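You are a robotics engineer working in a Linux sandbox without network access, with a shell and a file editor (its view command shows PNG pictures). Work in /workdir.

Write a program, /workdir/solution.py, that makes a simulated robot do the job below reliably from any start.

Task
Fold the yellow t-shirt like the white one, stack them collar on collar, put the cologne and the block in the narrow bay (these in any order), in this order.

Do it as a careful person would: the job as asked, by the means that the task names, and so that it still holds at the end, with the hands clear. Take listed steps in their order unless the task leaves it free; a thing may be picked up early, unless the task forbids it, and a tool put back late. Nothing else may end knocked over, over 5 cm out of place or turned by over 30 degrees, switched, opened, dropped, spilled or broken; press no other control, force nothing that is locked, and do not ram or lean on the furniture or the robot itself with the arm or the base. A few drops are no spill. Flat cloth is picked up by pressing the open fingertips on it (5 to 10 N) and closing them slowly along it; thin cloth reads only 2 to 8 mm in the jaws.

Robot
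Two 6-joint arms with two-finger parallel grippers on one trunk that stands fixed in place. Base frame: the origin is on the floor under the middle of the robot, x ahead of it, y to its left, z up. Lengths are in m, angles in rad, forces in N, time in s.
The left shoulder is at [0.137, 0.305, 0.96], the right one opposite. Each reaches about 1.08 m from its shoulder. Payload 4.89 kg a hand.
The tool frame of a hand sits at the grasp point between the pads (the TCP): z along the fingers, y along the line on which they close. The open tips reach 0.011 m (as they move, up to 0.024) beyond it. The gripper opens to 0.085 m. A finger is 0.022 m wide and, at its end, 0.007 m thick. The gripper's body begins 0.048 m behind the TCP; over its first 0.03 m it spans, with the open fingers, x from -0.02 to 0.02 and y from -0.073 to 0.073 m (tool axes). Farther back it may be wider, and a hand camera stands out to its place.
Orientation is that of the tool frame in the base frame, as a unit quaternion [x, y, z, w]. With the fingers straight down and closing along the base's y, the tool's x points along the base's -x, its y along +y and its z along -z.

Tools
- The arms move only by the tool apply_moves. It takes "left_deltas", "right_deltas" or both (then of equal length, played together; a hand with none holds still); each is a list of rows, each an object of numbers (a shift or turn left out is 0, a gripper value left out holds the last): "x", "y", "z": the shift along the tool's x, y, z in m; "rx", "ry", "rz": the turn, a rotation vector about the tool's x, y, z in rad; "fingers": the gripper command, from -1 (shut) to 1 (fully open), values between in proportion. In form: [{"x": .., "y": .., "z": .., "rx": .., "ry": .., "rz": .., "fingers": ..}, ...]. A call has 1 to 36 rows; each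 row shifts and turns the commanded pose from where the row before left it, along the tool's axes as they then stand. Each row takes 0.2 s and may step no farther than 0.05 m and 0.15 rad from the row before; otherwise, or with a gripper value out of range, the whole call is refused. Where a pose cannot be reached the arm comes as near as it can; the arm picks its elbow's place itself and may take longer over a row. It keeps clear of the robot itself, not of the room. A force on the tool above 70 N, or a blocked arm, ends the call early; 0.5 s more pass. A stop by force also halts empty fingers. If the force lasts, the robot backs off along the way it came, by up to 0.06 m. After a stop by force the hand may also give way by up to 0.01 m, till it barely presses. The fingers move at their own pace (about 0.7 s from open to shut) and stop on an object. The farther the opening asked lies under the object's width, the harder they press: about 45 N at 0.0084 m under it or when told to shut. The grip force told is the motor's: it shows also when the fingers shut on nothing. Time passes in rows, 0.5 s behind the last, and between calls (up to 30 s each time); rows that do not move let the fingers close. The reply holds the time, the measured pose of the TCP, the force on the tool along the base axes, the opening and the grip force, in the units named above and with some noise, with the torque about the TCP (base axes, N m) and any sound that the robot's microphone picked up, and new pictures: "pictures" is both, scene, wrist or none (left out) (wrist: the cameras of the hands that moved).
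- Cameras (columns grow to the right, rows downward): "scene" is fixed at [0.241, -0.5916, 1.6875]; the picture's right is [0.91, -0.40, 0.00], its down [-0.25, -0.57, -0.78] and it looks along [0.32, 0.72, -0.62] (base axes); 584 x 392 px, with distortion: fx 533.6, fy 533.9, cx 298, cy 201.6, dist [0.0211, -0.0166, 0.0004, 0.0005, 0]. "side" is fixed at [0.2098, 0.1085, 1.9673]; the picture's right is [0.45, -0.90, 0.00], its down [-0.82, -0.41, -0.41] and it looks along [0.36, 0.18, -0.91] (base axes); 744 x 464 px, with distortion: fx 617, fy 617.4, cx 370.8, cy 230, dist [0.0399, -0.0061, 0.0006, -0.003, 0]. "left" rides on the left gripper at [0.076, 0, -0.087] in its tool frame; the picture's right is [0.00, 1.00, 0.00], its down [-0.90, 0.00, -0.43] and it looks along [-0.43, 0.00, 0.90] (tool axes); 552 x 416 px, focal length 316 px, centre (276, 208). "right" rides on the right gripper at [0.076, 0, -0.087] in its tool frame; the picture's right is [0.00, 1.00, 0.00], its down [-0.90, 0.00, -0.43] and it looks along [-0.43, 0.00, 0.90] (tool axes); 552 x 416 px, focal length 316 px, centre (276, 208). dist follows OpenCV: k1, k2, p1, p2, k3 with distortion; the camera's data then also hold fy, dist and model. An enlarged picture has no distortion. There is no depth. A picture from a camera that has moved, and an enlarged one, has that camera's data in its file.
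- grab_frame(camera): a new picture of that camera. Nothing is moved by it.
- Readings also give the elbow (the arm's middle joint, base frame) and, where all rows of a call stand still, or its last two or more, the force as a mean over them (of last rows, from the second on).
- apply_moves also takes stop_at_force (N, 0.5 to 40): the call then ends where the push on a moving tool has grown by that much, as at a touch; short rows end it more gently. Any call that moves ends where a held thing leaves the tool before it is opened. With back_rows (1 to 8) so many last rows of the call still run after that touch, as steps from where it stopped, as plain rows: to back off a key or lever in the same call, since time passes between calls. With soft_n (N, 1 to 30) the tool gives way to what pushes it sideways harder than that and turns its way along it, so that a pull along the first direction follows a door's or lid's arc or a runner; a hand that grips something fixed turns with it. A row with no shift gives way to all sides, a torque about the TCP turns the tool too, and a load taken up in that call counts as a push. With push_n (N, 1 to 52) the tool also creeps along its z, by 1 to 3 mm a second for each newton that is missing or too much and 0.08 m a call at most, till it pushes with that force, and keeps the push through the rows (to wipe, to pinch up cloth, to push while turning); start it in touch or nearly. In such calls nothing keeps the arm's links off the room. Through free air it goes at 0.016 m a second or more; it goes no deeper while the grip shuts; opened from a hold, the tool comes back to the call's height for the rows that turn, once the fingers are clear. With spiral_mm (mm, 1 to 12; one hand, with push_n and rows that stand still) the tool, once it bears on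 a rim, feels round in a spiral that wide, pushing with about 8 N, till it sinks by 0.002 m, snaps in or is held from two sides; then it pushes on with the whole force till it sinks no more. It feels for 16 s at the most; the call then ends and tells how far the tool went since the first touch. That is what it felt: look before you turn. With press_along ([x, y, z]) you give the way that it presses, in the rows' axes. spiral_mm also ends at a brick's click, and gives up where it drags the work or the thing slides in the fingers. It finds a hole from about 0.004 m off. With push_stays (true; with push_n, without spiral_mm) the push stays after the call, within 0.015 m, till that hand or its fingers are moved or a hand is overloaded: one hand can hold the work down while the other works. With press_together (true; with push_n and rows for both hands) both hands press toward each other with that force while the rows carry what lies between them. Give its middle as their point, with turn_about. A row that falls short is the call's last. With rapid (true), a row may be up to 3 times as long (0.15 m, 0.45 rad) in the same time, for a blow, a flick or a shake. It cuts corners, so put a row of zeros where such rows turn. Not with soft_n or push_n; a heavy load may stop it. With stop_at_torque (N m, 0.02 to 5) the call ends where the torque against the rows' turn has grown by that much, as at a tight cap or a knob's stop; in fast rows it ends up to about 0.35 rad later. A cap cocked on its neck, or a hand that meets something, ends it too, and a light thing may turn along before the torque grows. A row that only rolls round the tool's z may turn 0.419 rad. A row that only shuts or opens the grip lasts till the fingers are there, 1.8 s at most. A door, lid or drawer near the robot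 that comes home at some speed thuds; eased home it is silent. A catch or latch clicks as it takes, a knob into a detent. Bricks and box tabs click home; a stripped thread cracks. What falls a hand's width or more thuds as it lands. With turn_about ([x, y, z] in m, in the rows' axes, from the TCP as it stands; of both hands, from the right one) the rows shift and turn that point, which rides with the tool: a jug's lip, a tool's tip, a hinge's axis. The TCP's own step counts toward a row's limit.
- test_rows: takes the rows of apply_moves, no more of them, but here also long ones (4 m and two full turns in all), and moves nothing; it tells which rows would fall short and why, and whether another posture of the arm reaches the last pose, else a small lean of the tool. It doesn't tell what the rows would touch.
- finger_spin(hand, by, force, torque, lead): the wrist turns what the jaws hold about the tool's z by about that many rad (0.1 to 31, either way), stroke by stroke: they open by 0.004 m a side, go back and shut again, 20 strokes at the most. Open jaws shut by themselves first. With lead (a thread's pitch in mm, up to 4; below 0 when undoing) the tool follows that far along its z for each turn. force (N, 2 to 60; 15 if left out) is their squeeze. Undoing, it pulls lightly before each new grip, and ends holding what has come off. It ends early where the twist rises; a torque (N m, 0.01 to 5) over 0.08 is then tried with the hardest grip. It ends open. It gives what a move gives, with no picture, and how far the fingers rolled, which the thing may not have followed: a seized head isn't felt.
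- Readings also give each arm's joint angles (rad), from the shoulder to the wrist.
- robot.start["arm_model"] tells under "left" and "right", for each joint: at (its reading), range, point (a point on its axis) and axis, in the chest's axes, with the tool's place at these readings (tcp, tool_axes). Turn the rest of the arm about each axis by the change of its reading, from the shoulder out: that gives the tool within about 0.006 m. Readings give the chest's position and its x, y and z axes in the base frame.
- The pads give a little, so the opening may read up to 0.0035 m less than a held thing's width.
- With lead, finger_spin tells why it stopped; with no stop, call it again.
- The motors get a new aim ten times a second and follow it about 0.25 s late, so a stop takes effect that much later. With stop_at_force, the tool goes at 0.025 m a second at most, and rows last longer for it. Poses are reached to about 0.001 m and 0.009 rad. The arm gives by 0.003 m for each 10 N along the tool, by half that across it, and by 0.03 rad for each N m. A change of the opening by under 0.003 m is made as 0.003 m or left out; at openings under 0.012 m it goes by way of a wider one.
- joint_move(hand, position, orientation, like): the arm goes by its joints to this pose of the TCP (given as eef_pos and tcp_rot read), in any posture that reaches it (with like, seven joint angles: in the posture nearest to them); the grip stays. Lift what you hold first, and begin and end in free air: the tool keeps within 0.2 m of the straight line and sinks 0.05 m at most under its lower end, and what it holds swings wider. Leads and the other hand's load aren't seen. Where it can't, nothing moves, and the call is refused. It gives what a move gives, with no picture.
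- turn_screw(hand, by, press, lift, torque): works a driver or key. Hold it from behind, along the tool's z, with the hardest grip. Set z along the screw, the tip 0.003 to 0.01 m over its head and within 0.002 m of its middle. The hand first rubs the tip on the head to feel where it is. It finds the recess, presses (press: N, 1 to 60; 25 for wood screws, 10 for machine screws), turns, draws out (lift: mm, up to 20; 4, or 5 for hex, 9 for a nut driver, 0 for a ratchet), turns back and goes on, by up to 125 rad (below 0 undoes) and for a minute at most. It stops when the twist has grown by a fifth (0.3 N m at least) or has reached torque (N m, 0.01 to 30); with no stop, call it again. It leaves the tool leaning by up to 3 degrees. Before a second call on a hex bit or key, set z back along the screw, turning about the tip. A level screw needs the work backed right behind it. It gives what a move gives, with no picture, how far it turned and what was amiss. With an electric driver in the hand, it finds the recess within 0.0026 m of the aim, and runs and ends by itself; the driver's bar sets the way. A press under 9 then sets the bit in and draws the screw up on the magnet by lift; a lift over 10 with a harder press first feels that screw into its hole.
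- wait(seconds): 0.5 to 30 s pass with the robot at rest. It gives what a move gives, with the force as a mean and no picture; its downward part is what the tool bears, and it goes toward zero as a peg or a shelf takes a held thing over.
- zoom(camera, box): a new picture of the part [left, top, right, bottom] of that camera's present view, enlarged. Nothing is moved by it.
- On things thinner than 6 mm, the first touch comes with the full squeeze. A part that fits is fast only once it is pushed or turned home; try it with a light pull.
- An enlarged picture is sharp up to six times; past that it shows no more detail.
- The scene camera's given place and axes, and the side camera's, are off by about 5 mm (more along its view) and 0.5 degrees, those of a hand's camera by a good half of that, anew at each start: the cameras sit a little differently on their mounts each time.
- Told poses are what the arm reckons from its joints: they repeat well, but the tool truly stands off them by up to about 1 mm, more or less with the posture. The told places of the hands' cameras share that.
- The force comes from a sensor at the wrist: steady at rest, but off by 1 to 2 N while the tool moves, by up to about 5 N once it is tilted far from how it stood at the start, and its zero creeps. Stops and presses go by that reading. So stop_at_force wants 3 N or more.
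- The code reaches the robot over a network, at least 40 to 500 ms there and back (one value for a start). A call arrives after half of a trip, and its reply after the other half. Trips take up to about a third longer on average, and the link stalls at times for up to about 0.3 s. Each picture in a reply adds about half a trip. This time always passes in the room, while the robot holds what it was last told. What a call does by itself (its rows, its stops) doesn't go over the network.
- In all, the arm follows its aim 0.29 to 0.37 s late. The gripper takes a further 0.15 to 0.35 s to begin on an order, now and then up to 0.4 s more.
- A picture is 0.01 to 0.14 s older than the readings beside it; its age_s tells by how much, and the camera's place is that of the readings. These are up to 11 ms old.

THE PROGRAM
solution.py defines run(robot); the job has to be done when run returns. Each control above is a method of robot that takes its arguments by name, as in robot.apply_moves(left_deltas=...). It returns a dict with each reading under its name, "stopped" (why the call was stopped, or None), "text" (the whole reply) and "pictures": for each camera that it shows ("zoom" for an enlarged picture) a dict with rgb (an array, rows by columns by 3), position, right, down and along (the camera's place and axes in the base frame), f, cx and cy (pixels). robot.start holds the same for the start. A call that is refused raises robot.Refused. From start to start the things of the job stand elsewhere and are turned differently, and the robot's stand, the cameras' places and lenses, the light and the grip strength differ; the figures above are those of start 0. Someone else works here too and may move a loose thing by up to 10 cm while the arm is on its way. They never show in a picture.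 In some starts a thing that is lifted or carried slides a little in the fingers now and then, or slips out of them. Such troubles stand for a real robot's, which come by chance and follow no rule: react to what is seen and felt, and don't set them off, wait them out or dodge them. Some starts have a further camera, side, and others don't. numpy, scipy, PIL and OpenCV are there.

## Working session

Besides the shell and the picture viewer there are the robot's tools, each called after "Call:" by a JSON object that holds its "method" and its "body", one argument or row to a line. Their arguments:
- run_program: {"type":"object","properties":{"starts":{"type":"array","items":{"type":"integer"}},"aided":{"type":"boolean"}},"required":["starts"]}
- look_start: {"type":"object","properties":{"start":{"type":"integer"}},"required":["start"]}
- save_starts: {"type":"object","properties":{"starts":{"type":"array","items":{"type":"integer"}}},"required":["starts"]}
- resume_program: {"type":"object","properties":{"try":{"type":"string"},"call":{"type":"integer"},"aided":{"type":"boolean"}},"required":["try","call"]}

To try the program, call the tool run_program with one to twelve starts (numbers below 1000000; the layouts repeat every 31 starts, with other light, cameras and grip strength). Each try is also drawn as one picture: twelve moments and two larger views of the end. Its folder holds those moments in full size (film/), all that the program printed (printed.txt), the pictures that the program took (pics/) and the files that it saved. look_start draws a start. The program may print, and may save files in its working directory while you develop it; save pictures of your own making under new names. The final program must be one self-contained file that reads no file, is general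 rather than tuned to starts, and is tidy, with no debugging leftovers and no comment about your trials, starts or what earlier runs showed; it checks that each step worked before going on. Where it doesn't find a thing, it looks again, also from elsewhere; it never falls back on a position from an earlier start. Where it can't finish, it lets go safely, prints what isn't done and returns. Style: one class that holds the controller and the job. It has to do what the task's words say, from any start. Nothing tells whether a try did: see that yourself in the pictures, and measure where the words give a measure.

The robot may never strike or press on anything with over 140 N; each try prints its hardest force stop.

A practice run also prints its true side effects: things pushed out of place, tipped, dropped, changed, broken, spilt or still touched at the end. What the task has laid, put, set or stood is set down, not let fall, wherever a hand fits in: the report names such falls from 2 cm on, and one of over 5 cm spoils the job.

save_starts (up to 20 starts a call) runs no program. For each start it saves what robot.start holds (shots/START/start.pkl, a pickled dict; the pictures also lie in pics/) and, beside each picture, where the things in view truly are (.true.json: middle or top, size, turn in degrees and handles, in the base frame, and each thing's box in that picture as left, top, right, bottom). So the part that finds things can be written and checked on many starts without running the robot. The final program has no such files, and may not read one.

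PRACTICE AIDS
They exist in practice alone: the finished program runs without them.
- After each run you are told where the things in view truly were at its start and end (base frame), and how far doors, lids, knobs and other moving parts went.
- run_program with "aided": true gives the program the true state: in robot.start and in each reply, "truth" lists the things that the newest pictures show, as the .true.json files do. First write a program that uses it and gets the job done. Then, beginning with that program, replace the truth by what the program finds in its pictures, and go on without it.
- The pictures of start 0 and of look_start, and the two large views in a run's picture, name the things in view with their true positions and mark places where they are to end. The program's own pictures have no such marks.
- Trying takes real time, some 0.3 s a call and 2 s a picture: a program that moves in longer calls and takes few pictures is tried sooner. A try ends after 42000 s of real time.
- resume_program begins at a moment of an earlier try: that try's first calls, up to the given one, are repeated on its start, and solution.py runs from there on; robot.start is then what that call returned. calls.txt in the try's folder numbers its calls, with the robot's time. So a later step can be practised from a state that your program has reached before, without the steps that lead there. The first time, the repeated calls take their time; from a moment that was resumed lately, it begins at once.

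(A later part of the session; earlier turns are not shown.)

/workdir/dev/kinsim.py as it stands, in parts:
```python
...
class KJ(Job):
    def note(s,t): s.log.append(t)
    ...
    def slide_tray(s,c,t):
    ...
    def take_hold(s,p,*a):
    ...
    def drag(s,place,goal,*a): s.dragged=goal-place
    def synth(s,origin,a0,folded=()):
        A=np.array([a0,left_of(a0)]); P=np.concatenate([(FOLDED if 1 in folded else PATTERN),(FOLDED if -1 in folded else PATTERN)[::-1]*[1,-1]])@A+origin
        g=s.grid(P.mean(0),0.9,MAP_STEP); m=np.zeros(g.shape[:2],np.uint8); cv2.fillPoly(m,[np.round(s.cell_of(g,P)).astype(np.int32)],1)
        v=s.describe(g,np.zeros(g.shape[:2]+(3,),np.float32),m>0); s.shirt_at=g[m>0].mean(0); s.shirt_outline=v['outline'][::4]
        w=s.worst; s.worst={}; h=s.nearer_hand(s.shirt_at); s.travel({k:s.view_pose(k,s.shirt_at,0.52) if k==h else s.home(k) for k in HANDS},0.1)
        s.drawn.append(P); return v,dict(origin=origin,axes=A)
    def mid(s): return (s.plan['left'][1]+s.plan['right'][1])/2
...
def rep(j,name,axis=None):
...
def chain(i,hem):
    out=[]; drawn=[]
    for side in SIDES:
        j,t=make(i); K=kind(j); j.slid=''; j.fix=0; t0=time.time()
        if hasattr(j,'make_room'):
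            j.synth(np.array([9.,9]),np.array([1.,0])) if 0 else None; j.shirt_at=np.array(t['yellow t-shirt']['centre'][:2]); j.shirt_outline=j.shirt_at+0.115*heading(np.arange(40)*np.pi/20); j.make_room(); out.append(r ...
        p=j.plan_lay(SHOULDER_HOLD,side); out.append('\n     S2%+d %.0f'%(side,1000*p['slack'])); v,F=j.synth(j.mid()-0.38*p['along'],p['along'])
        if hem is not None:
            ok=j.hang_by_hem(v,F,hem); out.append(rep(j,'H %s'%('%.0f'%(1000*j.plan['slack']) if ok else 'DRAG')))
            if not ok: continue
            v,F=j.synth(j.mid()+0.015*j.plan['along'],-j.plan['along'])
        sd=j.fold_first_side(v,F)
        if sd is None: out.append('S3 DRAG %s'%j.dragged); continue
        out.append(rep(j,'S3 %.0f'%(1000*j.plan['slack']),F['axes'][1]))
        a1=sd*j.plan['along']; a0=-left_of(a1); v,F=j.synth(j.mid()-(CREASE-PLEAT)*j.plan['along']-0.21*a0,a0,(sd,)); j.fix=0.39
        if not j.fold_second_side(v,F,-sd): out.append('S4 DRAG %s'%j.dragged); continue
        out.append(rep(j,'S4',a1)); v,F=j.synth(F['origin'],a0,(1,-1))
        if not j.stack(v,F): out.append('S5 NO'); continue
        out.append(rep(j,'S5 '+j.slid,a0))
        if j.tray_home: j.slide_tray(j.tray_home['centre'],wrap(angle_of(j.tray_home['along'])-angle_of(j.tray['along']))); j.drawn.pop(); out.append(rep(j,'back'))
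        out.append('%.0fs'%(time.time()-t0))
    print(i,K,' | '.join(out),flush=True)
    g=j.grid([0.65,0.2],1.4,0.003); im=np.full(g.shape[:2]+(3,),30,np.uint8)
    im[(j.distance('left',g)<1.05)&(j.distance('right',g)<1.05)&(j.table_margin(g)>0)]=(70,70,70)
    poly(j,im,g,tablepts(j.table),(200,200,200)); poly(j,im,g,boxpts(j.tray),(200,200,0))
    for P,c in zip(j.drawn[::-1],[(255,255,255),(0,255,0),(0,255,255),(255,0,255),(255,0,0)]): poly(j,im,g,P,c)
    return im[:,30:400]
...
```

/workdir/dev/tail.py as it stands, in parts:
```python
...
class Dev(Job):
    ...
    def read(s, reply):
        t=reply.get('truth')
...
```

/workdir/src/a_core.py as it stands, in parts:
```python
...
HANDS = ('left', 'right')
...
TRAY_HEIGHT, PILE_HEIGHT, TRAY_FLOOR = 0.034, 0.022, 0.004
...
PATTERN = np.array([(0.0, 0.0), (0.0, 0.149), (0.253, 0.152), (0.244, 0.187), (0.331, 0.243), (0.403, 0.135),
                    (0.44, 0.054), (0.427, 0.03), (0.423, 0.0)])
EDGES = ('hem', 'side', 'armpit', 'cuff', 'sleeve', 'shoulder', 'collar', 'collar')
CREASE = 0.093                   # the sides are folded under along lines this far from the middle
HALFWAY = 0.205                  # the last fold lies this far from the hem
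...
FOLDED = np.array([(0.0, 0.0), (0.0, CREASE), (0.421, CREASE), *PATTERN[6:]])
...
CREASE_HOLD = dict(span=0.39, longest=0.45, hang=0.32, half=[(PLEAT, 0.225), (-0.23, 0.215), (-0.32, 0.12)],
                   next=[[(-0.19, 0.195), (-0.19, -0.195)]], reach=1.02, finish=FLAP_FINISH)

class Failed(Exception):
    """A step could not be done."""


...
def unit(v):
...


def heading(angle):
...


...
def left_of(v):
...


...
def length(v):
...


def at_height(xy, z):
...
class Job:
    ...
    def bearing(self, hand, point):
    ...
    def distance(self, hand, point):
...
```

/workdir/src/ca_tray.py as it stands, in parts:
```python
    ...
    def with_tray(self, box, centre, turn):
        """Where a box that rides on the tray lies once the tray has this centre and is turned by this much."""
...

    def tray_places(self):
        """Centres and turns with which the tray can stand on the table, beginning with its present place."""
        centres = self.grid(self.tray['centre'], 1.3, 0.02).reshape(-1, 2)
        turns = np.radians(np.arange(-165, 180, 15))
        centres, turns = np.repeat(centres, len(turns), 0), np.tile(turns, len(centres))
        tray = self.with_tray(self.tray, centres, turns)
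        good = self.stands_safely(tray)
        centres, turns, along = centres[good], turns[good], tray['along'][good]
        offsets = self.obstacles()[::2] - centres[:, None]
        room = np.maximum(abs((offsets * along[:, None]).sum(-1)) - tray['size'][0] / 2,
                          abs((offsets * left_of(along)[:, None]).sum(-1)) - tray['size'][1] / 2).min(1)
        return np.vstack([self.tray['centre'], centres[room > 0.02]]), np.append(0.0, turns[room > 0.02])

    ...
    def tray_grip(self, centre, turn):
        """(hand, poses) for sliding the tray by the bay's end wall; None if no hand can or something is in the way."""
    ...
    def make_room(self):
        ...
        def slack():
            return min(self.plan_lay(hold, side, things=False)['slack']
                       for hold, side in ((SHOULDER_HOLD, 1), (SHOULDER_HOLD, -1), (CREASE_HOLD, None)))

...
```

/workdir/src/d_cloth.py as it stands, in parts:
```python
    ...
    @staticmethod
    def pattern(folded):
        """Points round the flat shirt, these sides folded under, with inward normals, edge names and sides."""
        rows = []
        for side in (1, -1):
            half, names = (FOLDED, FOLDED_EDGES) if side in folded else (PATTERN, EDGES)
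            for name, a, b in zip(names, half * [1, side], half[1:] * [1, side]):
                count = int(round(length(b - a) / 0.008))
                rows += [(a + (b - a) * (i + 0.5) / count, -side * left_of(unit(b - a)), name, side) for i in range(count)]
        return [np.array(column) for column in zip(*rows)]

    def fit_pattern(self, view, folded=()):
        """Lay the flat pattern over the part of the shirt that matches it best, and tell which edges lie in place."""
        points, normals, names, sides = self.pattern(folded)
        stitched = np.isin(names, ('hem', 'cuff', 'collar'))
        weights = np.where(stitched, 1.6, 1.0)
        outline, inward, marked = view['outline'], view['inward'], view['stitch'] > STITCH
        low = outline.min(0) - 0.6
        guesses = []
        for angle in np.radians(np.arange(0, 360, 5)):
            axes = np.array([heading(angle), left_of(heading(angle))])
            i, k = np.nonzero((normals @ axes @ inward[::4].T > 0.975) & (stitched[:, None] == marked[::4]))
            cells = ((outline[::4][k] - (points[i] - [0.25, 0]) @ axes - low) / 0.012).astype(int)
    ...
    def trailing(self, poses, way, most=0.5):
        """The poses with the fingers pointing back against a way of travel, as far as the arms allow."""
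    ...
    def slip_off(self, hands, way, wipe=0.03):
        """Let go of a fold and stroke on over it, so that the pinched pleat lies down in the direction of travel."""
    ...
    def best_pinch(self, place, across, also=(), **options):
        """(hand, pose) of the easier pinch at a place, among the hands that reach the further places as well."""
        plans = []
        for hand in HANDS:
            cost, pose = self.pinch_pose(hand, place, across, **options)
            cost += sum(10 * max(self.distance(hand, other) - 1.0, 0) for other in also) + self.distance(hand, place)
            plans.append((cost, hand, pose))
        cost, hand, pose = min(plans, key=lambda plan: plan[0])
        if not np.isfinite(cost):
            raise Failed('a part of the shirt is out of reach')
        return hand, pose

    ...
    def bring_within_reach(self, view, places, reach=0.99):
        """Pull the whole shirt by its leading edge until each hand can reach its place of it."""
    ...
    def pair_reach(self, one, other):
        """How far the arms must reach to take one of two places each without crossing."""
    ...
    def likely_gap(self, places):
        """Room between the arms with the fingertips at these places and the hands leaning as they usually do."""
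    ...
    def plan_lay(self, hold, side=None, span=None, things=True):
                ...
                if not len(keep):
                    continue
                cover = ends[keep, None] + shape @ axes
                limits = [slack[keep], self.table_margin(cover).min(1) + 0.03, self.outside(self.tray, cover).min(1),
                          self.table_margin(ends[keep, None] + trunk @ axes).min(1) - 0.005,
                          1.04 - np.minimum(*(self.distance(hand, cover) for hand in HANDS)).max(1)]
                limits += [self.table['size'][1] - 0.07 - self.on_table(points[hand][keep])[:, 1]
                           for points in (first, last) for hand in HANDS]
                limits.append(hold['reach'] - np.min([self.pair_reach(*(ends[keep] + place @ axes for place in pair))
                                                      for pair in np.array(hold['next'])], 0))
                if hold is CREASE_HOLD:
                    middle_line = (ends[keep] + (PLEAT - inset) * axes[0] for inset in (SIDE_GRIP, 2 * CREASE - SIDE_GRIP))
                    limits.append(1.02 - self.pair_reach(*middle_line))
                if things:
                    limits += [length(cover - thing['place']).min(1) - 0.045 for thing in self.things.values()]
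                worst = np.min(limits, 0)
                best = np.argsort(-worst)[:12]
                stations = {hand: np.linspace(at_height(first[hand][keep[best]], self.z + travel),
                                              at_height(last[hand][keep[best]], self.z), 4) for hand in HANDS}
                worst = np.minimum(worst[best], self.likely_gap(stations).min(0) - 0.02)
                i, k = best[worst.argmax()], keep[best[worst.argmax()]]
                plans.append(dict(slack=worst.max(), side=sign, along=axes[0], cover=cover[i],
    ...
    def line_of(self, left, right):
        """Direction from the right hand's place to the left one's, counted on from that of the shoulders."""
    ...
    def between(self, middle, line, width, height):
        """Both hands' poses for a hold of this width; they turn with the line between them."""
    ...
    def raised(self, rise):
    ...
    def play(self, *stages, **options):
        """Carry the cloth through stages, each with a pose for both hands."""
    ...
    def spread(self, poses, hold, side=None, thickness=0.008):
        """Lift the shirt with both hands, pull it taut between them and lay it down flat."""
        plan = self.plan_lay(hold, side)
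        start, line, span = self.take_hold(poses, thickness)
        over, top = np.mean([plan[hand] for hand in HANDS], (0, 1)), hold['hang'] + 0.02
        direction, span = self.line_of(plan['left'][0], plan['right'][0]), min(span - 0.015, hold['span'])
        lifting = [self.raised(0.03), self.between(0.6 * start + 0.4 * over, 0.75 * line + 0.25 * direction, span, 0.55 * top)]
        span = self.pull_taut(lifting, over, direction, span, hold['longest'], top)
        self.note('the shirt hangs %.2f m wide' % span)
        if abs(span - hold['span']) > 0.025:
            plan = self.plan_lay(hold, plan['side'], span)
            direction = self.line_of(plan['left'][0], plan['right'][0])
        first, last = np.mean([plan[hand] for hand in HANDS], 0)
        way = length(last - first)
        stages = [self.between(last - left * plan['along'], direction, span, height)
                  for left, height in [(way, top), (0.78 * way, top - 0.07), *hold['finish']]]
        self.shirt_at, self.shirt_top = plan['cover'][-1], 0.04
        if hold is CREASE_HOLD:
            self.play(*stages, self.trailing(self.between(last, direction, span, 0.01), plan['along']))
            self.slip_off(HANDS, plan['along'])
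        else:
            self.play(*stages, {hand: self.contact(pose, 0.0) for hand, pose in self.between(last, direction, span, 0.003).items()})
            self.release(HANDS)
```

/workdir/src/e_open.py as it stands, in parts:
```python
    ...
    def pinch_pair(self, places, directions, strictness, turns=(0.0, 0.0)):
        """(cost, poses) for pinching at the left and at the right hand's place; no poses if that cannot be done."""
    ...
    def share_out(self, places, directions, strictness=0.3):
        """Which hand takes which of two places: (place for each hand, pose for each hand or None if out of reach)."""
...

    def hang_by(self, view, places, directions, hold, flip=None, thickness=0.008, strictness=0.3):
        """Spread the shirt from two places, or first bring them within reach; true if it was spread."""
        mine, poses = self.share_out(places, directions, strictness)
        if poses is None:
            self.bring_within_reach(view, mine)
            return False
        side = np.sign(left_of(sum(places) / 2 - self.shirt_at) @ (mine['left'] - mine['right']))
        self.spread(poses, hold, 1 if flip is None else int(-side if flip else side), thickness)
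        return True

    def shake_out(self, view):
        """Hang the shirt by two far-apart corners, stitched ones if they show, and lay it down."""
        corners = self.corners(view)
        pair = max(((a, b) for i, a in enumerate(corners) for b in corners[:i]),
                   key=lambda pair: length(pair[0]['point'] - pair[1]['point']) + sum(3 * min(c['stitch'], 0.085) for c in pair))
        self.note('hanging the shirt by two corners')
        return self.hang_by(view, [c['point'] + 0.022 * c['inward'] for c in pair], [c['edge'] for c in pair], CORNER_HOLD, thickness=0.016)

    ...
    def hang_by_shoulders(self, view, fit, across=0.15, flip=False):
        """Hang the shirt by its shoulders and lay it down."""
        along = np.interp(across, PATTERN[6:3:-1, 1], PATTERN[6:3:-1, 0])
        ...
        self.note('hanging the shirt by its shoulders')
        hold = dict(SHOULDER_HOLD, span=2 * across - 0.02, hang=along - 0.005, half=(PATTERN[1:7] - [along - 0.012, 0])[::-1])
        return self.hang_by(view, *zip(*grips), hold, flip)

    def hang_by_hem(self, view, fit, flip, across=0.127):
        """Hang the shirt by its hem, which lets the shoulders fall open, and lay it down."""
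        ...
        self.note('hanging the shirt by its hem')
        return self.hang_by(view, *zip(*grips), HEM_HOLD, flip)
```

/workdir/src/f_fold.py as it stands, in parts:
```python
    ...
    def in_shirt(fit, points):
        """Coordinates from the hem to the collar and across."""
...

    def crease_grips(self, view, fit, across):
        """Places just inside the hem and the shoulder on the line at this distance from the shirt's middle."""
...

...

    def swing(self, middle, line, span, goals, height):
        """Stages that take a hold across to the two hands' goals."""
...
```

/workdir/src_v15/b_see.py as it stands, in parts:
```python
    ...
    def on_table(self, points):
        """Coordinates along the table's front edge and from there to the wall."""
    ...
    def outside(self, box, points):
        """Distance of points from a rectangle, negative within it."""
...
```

View /workdir/view/a.png

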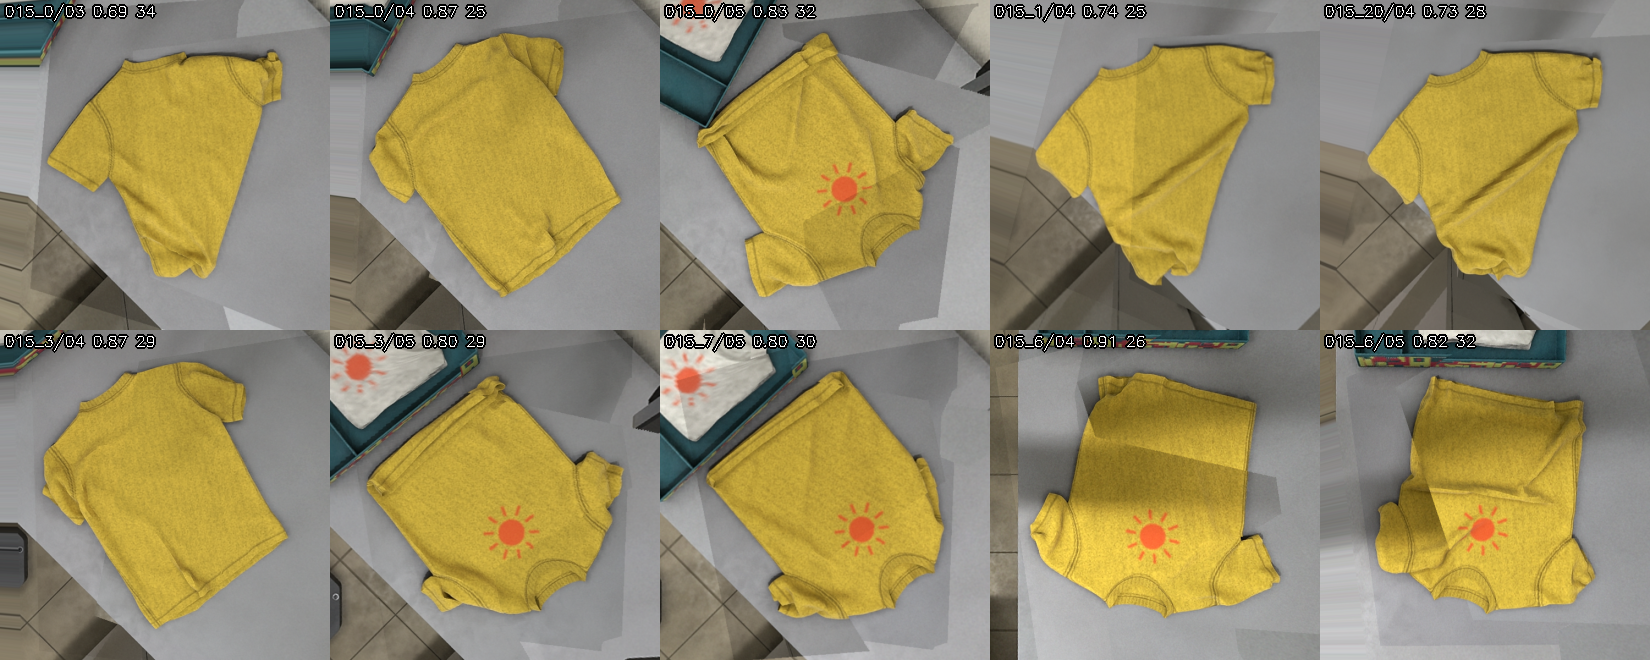

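```bash
cd /workdir; rm -rf src_v16; cp -r src src_v16; cat > dev/ed.py <<'E'
def sub(f,a,b,n=1):
    s=open(f).read(); assert s.count(a)>=1,(f,a); open(f,'w').write(s.replace(a,b) if n==0 else s.replace(a,b,n))
def cut(f,a,b,new):
    s=open(f).read(); i=s.index(a); k=s.index(b,i) if b else len(s); open(f,'w').write(s[:i]+new+s[k:])
A,B,C,T,D,E,F,G=('/workdir/src/%s.py'%n for n in('a_core','b_see','c_things','ca_tray','d_cloth','e_open','f_fold','g_job'))
E
cd dev; python3 - <<'E'
from ed import *
cut(A,"CREASE = 0.093","\n\nclass Failed",'''HALFWAY = 0.205                  # the shirt is folded in two this far from the hem,
CREASE = 0.093                   # and its sides are folded under along lines this far from the middle
SIDE_GRIPS = (0.178, 0.018)      # such a line is held at these distances from the first fold
PLEAT = 0.018                    # a pinch draws this much cloth into the jaws from either side
SHAPES = dict(flat=(PATTERN, EDGES),
              halved=(np.array([(HALFWAY, 0.0), (HALFWAY, 0.15), *PATTERN[2:]]), ('fold', *EDGES[1:])),
              folded=(np.array([(HALFWAY, 0.0), (HALFWAY, CREASE), (0.421, CREASE), *PATTERN[6:]]), ('fold', 'side', *EDGES[5:])))

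# Ways to hang the shirt between the hands: the likely and the longest span, the length that hangs down, and half
# of the outline that it covers once it is laid down, from the middle between the hands. One of the pairs of places
# 'next' should then lie within 'reach' of the hands. 'finish' is the end of the way down: (way left, height).
PLAIN_FINISH = [(0.13, 0.17), (0.02, 0.045), (0.0, 0.015)]
CORNER_HOLD = dict(span=0.37, longest=0.5, hang=0.31, half=[(0.02, 0.22), (-0.2, 0.2), (-0.3, 0.08)],
                   next=[[(-0.28, -0.05), (-0.28, 0.05)]], reach=1.04, finish=PLAIN_FINISH)
SHOULDER_HOLD = dict(span=0.28, longest=0.4, hang=0.385, half=(PATTERN[1:7] - [0.38, 0])[::-1],
                     next=[[(-0.175, 0.135), (-0.175, -0.135)]], reach=0.97, finish=PLAIN_FINISH)
HEM_HOLD = dict(span=0.23, longest=0.31, hang=0.425, half=[0.015, 0] - PATTERN[1:7] * [1, -1],
                next=[[(-0.19, 0.135), (-0.19, -0.135)]], reach=0.97, finish=PLAIN_FINISH)
HALF_HOLD = dict(span=0.27, longest=0.32, hang=0.225, half=[HALFWAY + PLEAT, 0] - SHAPES['halved'][0][1:7] * [1, -1],
                 next=[[(PLEAT - grip, y) for grip in SIDE_GRIPS] for y in (CREASE, -CREASE)], reach=0.97,
                 finish=[(0.13, 0.125), (0.05, 0.05), (0.015, 0.02)])
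''')
sub(C,"(CREASE_HOLD, None)","(HALF_HOLD, None)"); sub(T,"(CREASE_HOLD, None)","(HALF_HOLD, None)")
cut(D,"    def pattern(folded)","        stitched = np.isin",'''    def pattern(shape):
        """Points round one of the shirt's shapes, with inward normals, edge names and sides."""
        rows, (half, names) = [], SHAPES[shape]
        for side in (1, -1):
            for name, a, b in zip(names, half * [1, side], half[1:] * [1, side]):
                count = int(round(length(b - a) / 0.008))
                rows += [(a + (b - a) * (i + 0.5) / count, -side * left_of(unit(b - a)), name, side) for i in range(count)]
        return [np.array(column) for column in zip(*rows)]

    def fit_pattern(self, view, shape='flat'):
        """Lay a shape over the part of the shirt that matches it best, and tell which edges lie in place."""
        points, normals, names, sides = self.pattern(shape)
''')
cut(D,"                limits.append(hold['reach'] - np.min(","                if things:",'''                pairs = [[ends[keep] + place @ axes for place in pair] for pair in np.array(hold['next'])]
                if hold is HALF_HOLD:
                    limits += self.stacking_limits(pairs, cover, -axes[0], stands)
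                else:
                    limits.append(hold['reach'] - np.min([self.pair_reach(*pair) for pair in pairs], 0))
''')
sub(D,"        plans = []\n        for angle in np.radians(np.arange(0, 360, 5)):\n            axes = np.array([heading(angle), left_of(heading(angle))])\n            for sign in","        plans, stands = [], self.stacking_stands() if hold is HALF_HOLD else None\n        for angle in np.radians(np.arange(0, 360, 5)):\n            axes = np.array([heading(angle), left_of(heading(angle))])\n            for sign in")
sub(D,"if hold is CREASE_HOLD:\n            self.play(","if hold is HALF_HOLD:\n            self.play(")
sub(D,"[(way, top), (0.78 * way, top - 0.07), *hold['finish']]","[(way, top), (0.78 * way, 0.8 * top), *hold['finish']]")
cut(E,"    def hang_by(","    def shake_out(",'''    def hang_by(self, view, places, directions, hold, lead, thickness=0.008, strictness=0.3):
        """Hang the shirt by two places and lay it down with the part that now lies toward 'lead' in front.

        True if that was done; false if the places first had to be pulled within reach.
        """
        mine, poses = self.share_out(places, directions, strictness)
        if poses is None:
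            self.bring_within_reach(view, mine)
            return False
        self.spread(poses, hold, 1 if lead is None else int(np.sign(left_of(lead) @ (mine['left'] - mine['right']))), thickness)
        return True

''')
sub(E,"[c['edge'] for c in pair], CORNER_HOLD, thickness=0.016)","[c['edge'] for c in pair], CORNER_HOLD, None, 0.016)")
sub(E,"return self.hang_by(view, *zip(*grips), hold, flip)","return self.hang_by(view, *zip(*grips), hold, fit['axes'][0] * (-1 if flip else 1))")
sub(E,"def hang_by_hem(self, view, fit, flip, across=0.127)","def hang_by_hem(self, view, fit, across=0.127)")
sub(E,"HEM_HOLD, flip)","HEM_HOLD, -fit['axes'][0])")
cut(F,"    def crease_grips(","    def swing(",'''    def fold_in_half(self, view, fit):
        """Lift the shirt at both ends of its middle line and lay it down with the lower half underneath."""
        inside = self.in_shirt(fit, view['outline'])
        across = inside[abs(inside[:, 0] - HALFWAY) < 0.006, 1]
        places = [(HALFWAY, min(across.max(), 0.155) - 0.016), (HALFWAY, max(across.min(), -0.155) + 0.016)]
        self.note('folding the shirt in two')
        return self.hang_by(view, fit['origin'] + places @ fit['axes'], [fit['axes'][0]] * 2, HALF_HOLD, -fit['axes'][0], strictness=1.0)

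    @staticmethod
    def lay_points(pile, order, across):
        """Places over a pile for the left and the right hand; with order 1 the left one holds the collar end."""
        return [pile['centre'] + (grip - pile['size'][0] / 2) * pile['along'] + across * left_of(pile['along'])
                for grip in SIDE_GRIPS[::order]]

    def stacking_slack(self, pile, order):
        """How much reach the arms have to spare when they lay the shirt on a pile (or on each of many)."""
        limits = [0.1 * (order * pile['along'] @ self.baseline + 0.3)]
        stations = [[at_height(point, self.z + 0.07) for point in self.lay_points(pile, order, across)] for across in (-CREASE, CREASE)]
        for points in stations:
            for hand, point in zip(HANDS, points):
                limits += [1.02 - self.distance(hand, point), self.distance(hand, point) - 0.33,
                           self.table['size'][1] - 0.08 - self.on_table(point[..., :2])[..., 1]]
        slack = np.atleast_1d(np.min(limits, 0))
        near = slack > -0.02
        for points in stations if near.any() else ():
            gap = self.likely_gap({hand: point.reshape(-1, 3)[near] for hand, point in zip(HANDS, points)})
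            slack[near] = np.minimum(slack[near], gap + 0.01)
        return slack

    def stacking_places(self, order, clear=True):
        """(costs, centres, turns) of the tray's moves after which both hands reach all of the white shirt, least first."""
        centres, turns = self.tray_places(clear)
        slack = self.stacking_slack(self.with_tray(self.pile, centres, turns), order)
        costs = length(centres - self.tray['centre']) + 0.15 * abs(turns) + 6 * np.maximum(0.02 - slack, 0)
        costs[1:] += 0.1
        best = [i for i in np.argsort(costs) if slack[i] > -0.02]
        return costs[best], centres[best], turns[best]

    def stacking_stands(self):
        """For each order of the hands, the cost of the tray's least move and the place that it then takes."""
        stands = {}
        for order in (1, -1):
            costs, centres, turns = self.stacking_places(order, False)
            if len(costs):
                stands[order] = costs[0], self.with_tray(self.tray, centres[0], turns[0])
        return stands

    def stacking_limits(self, pairs, cover, collar, stands):
        """How well the hands reach a side of the halved shirt, and how much room that leaves for the tray."""
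        limits = [np.full(len(cover), -0.1)]
        for order, (cost, tray) in stands.items():
            reach = np.min([np.maximum(*(self.distance(hand, place) for hand, place in zip(HANDS, pair[::order]))) for pair in pairs], 0)
            limits.append(np.minimum(np.minimum(HALF_HOLD['reach'] - reach, self.outside(tray, cover).min(1) - 0.01),
                                     0.1 * (order * collar @ self.baseline + 0.1)) - 0.04 * cost)
        return [np.max(limits, 0)]

    def plan_stack(self, fit):
        """Which side to lift, with which hand at the collar end, and where the tray has to stand for it."""
        plans = []
        for order in (1, -1):
            costs, centres, turns = self.stacking_places(order)
            for cost, centre, turn in zip(costs[:1500], centres, turns):
                slide = (centre, turn) if turn or length(centre - self.tray['centre']) else None
                if slide and not self.tray_grip(*slide):
                    continue
                ends = self.lay_points(self.with_tray(self.pile, centre, turn), order, 0.0)
                for side in (1, -1):
                    places = fit['origin'] + [(HALFWAY + grip, side * CREASE) for grip in SIDE_GRIPS[::order]] @ fit['axes']
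                    twists = [self.line_of(*ends) - self.line_of(*places) + self.bearing(hand, place) - self.bearing(hand, end)
                              for hand, place, end in zip(HANDS, places, ends)]
                    effort, poses = self.pinch_pair(places, [fit['axes'][1]] * 2, 1.0, twists)
                    plans.append(dict(cost=3 * cost + effort + 10 * (poses is None), order=order, side=side, slide=slide,
                                      places=dict(zip(HANDS, places)), poses=poses))
                break
        if not plans:
            raise Failed('the tray cannot be brought within reach of both hands')
        return min(plans, key=lambda plan: plan['cost'])

    def fold_onto_pile(self, view, fit):
        """Hang the halved shirt by one side's fold line and lay it on the white one, out and back, so that both
        sides end underneath. True if that was done; false if it first had to be pulled within reach."""
        plan = self.plan_stack(fit)
        if plan['poses'] is None:
            self.bring_within_reach(view, plan['places'], 0.96)
            return False
        if plan['slide']:
            self.slide_tray(*plan['slide'])
        self.note('folding the sides under and laying the shirt on the white one')
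        middle, line, span = self.take_hold(plan['poses'], 0.014)
        way = plan['side'] * left_of(self.pile['along'])

        def over_pile(across, height):
            ends = self.lay_points(self.pile, plan['order'], plan['side'] * across)
            return self.between(sum(ends) / 2, self.line_of(*ends), span, PILE_HEIGHT + height)

        top = PILE_HEIGHT + SIDE_LAY[0][1] + 0.02
        self.play(self.raised(0.03), self.between(middle, line, span, top), speed=0.15)
        self.play(*self.swing(middle, line, span, self.lay_points(self.pile, plan['order'], plan['side'] * SIDE_LAY[0][0]), top), speed=0.15)
        self.shirt_at = self.pile['centre']
        self.play(*(over_pile(*step) for step in SIDE_LAY[:-1]), self.trailing(over_pile(*SIDE_LAY[-1]), way), speed=0.1)
        self.slip_off(HANDS, way, 0.02)
        return True

''')
sub(A,"\n\nclass Failed","""
# The way of the hands over the pile: (across, height). It lays one side down, turns back and ends with the other.
SIDE_LAY = [(0.1, 0.335), (-0.013, 0.23), (-0.096, 0.183), (-0.055, 0.152), (0.015, 0.061), (0.06, 0.028), (0.075, 0.019)]


class Failed""")
sub(T,"def tray_places(self):","def tray_places(self, clear=True):")
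sub(T,"centres[room > 0.02]]), np.append(0.0, turns[room > 0.02])","centres[room > least]]), np.append(0.0, turns[room > least])")
sub(T,"        return np.vstack([self.tray['centre'], centres","        least = 0.012 if clear else -np.inf\n        return np.vstack([self.tray['centre'], centres")
s=open('kinsim.py').read()
s=s.replace("def synth(s,origin,a0,folded=()):","def synth(s,origin,a0,shape='flat'):").replace("np.concatenate([(FOLDED if 1 in folded else PATTERN),(FOLDED if -1 in folded else PATTERN)[::-1]*[1,-1]])","np.concatenate([SHAPES[shape][0],SHAPES[shape][0][::-1]*[1,-1]])")
i=s.index("        sd=j.fold_first_side"); k=s.index("        if j.tray_home:")
s=s[:i]+'''        if not j.fold_in_half(v,F): out.append('L DRAG %s'%j.dragged); continue
        out.append(rep(j,'L %.0f'%(1000*j.plan['slack']),F['axes'][0]))
        a0=-j.plan['along']; v,F=j.synth(j.mid()-(HALFWAY+PLEAT)*a0,a0,'halved')
        if not j.fold_onto_pile(v,F): out.append('W DRAG %s'%j.dragged); continue
        out.append(rep(j,'W '+j.slid,F['axes'][1]))
'''+s[k:]
s=s.replace("j.hang_by_hem(v,F,hem)","j.hang_by_hem(v,F)")
open('kinsim.py','w').write(s)
E
time python3 kinsim.py n 0 5 2 11 6 15 2>&1 | grep -v '^$'
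```

```text
0 A  | 
     S2+1 46 | L 13 skew 0/0 | W tray 0.19 -150 skew 0/0 clr=-0.007 | back clr=-0.013 | 16s |  | 
     S2-1 41 | L 35 skew 0/0 | W tray 0.20 0 skew 0/0 | back | 15s
5 A  | 
     S2+1 19 | L -6 skew 0/0 | W tray 0.30 0 skew 0/0 | back clr=-0.006 | 13s |  | 
     S2-1 18 | L 1 skew 0/0 | W tray 0.30 0 skew 0/8 | back clr=-0.006 | 12s
2 B  | 
     S2+1 7 | L 14 skew 0/0 | W  skew 7/0 | 22s |  | 
     S2-1 2 | L 19 skew 0/0 | W  skew 0/0 | 20s
11 B tray 0.17 -10 clr=-0.009 | 
     S2+1 0 | L 64 skew 0/0 | W  skew 0/0 | back clr=-0.007 | 18s | tray 0.17 -10 clr=-0.009 | 
     S2-1 5 | L 52 skew 0/0 | W  skew 0/0 | back clr=-0.007 | 17s
6 C  | 
     S2+1 16 | L 66 skew 7/0 | W  skew 8/0 | 16s |  | 
     S2-1 26 | L 48 skew 0/0 | W tray 0.06 0 skew 0/0 | back | 16s
15 C  | 
     S2+1 -8 | L 37 skew 0/0 | W tray 0.08 0 skew 8/0 | back | 15s |  | 
     S2-1 4 | L 21 skew 0/0 | W tray 0.08 0 skew 0/0 | back | 16s
real	3m16.441s
user	2m53.955s
sys	0m21.809s
```

```bash
cd /workdir; ls; ls src dev; wc -l src/*.py; cat dev/mk.sh; cat dev/build.sh
```

```text
__pycache__
dev
pics
runs
shots
solution.py
src
src_v14
src_v15
src_v16
start0
view
dev:
base.py
build.sh
devjob.py
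e1.py
e10.py
e11.py
e12.py
e2.py
e3.py
e4.py
e5.py
e6.py
e7.py
e8.py
e9.py
ed.py
geo.py
kin.py
kinsim.py
lib.py
mk.sh
rows.py
sheet.py
shots.py
show.py
strip.py
t_c.py
t_col.py
t_cz.py
t_frz.py
t_gap.py
t_geo.py
t_kin.py
t_lay.py
t_own.py
t_pat.py
t_plan.py
t_plan2.py
t_room.py
t_st.py
t_table.py
t_tp.py
t_tr.py
tables.pkl
tail.py
truth.py

src:
a_core.py
b_see.py
c_things.py
ca_tray.py
d_cloth.py
e_open.py
f_fold.py
  363 src/a_core.py
  312 src/b_see.py
  236 src/c_things.py
  106 src/ca_tray.py
  399 src/d_cloth.py
   62 src/e_open.py
  115 src/f_fold.py
 1593 total
#!/bin/bash
cd /workdir; cat dev/devjob.py dev/$1.py > dev/tail.py; dev/build.sh dev/tail.py
#!/bin/bash
# usage: build.sh [dev tail]
cd /workdir; cat src/[a-y]*_*.py ${1:-src/z_run.py} > solution.py; python3 -m py_compile solution.py
```

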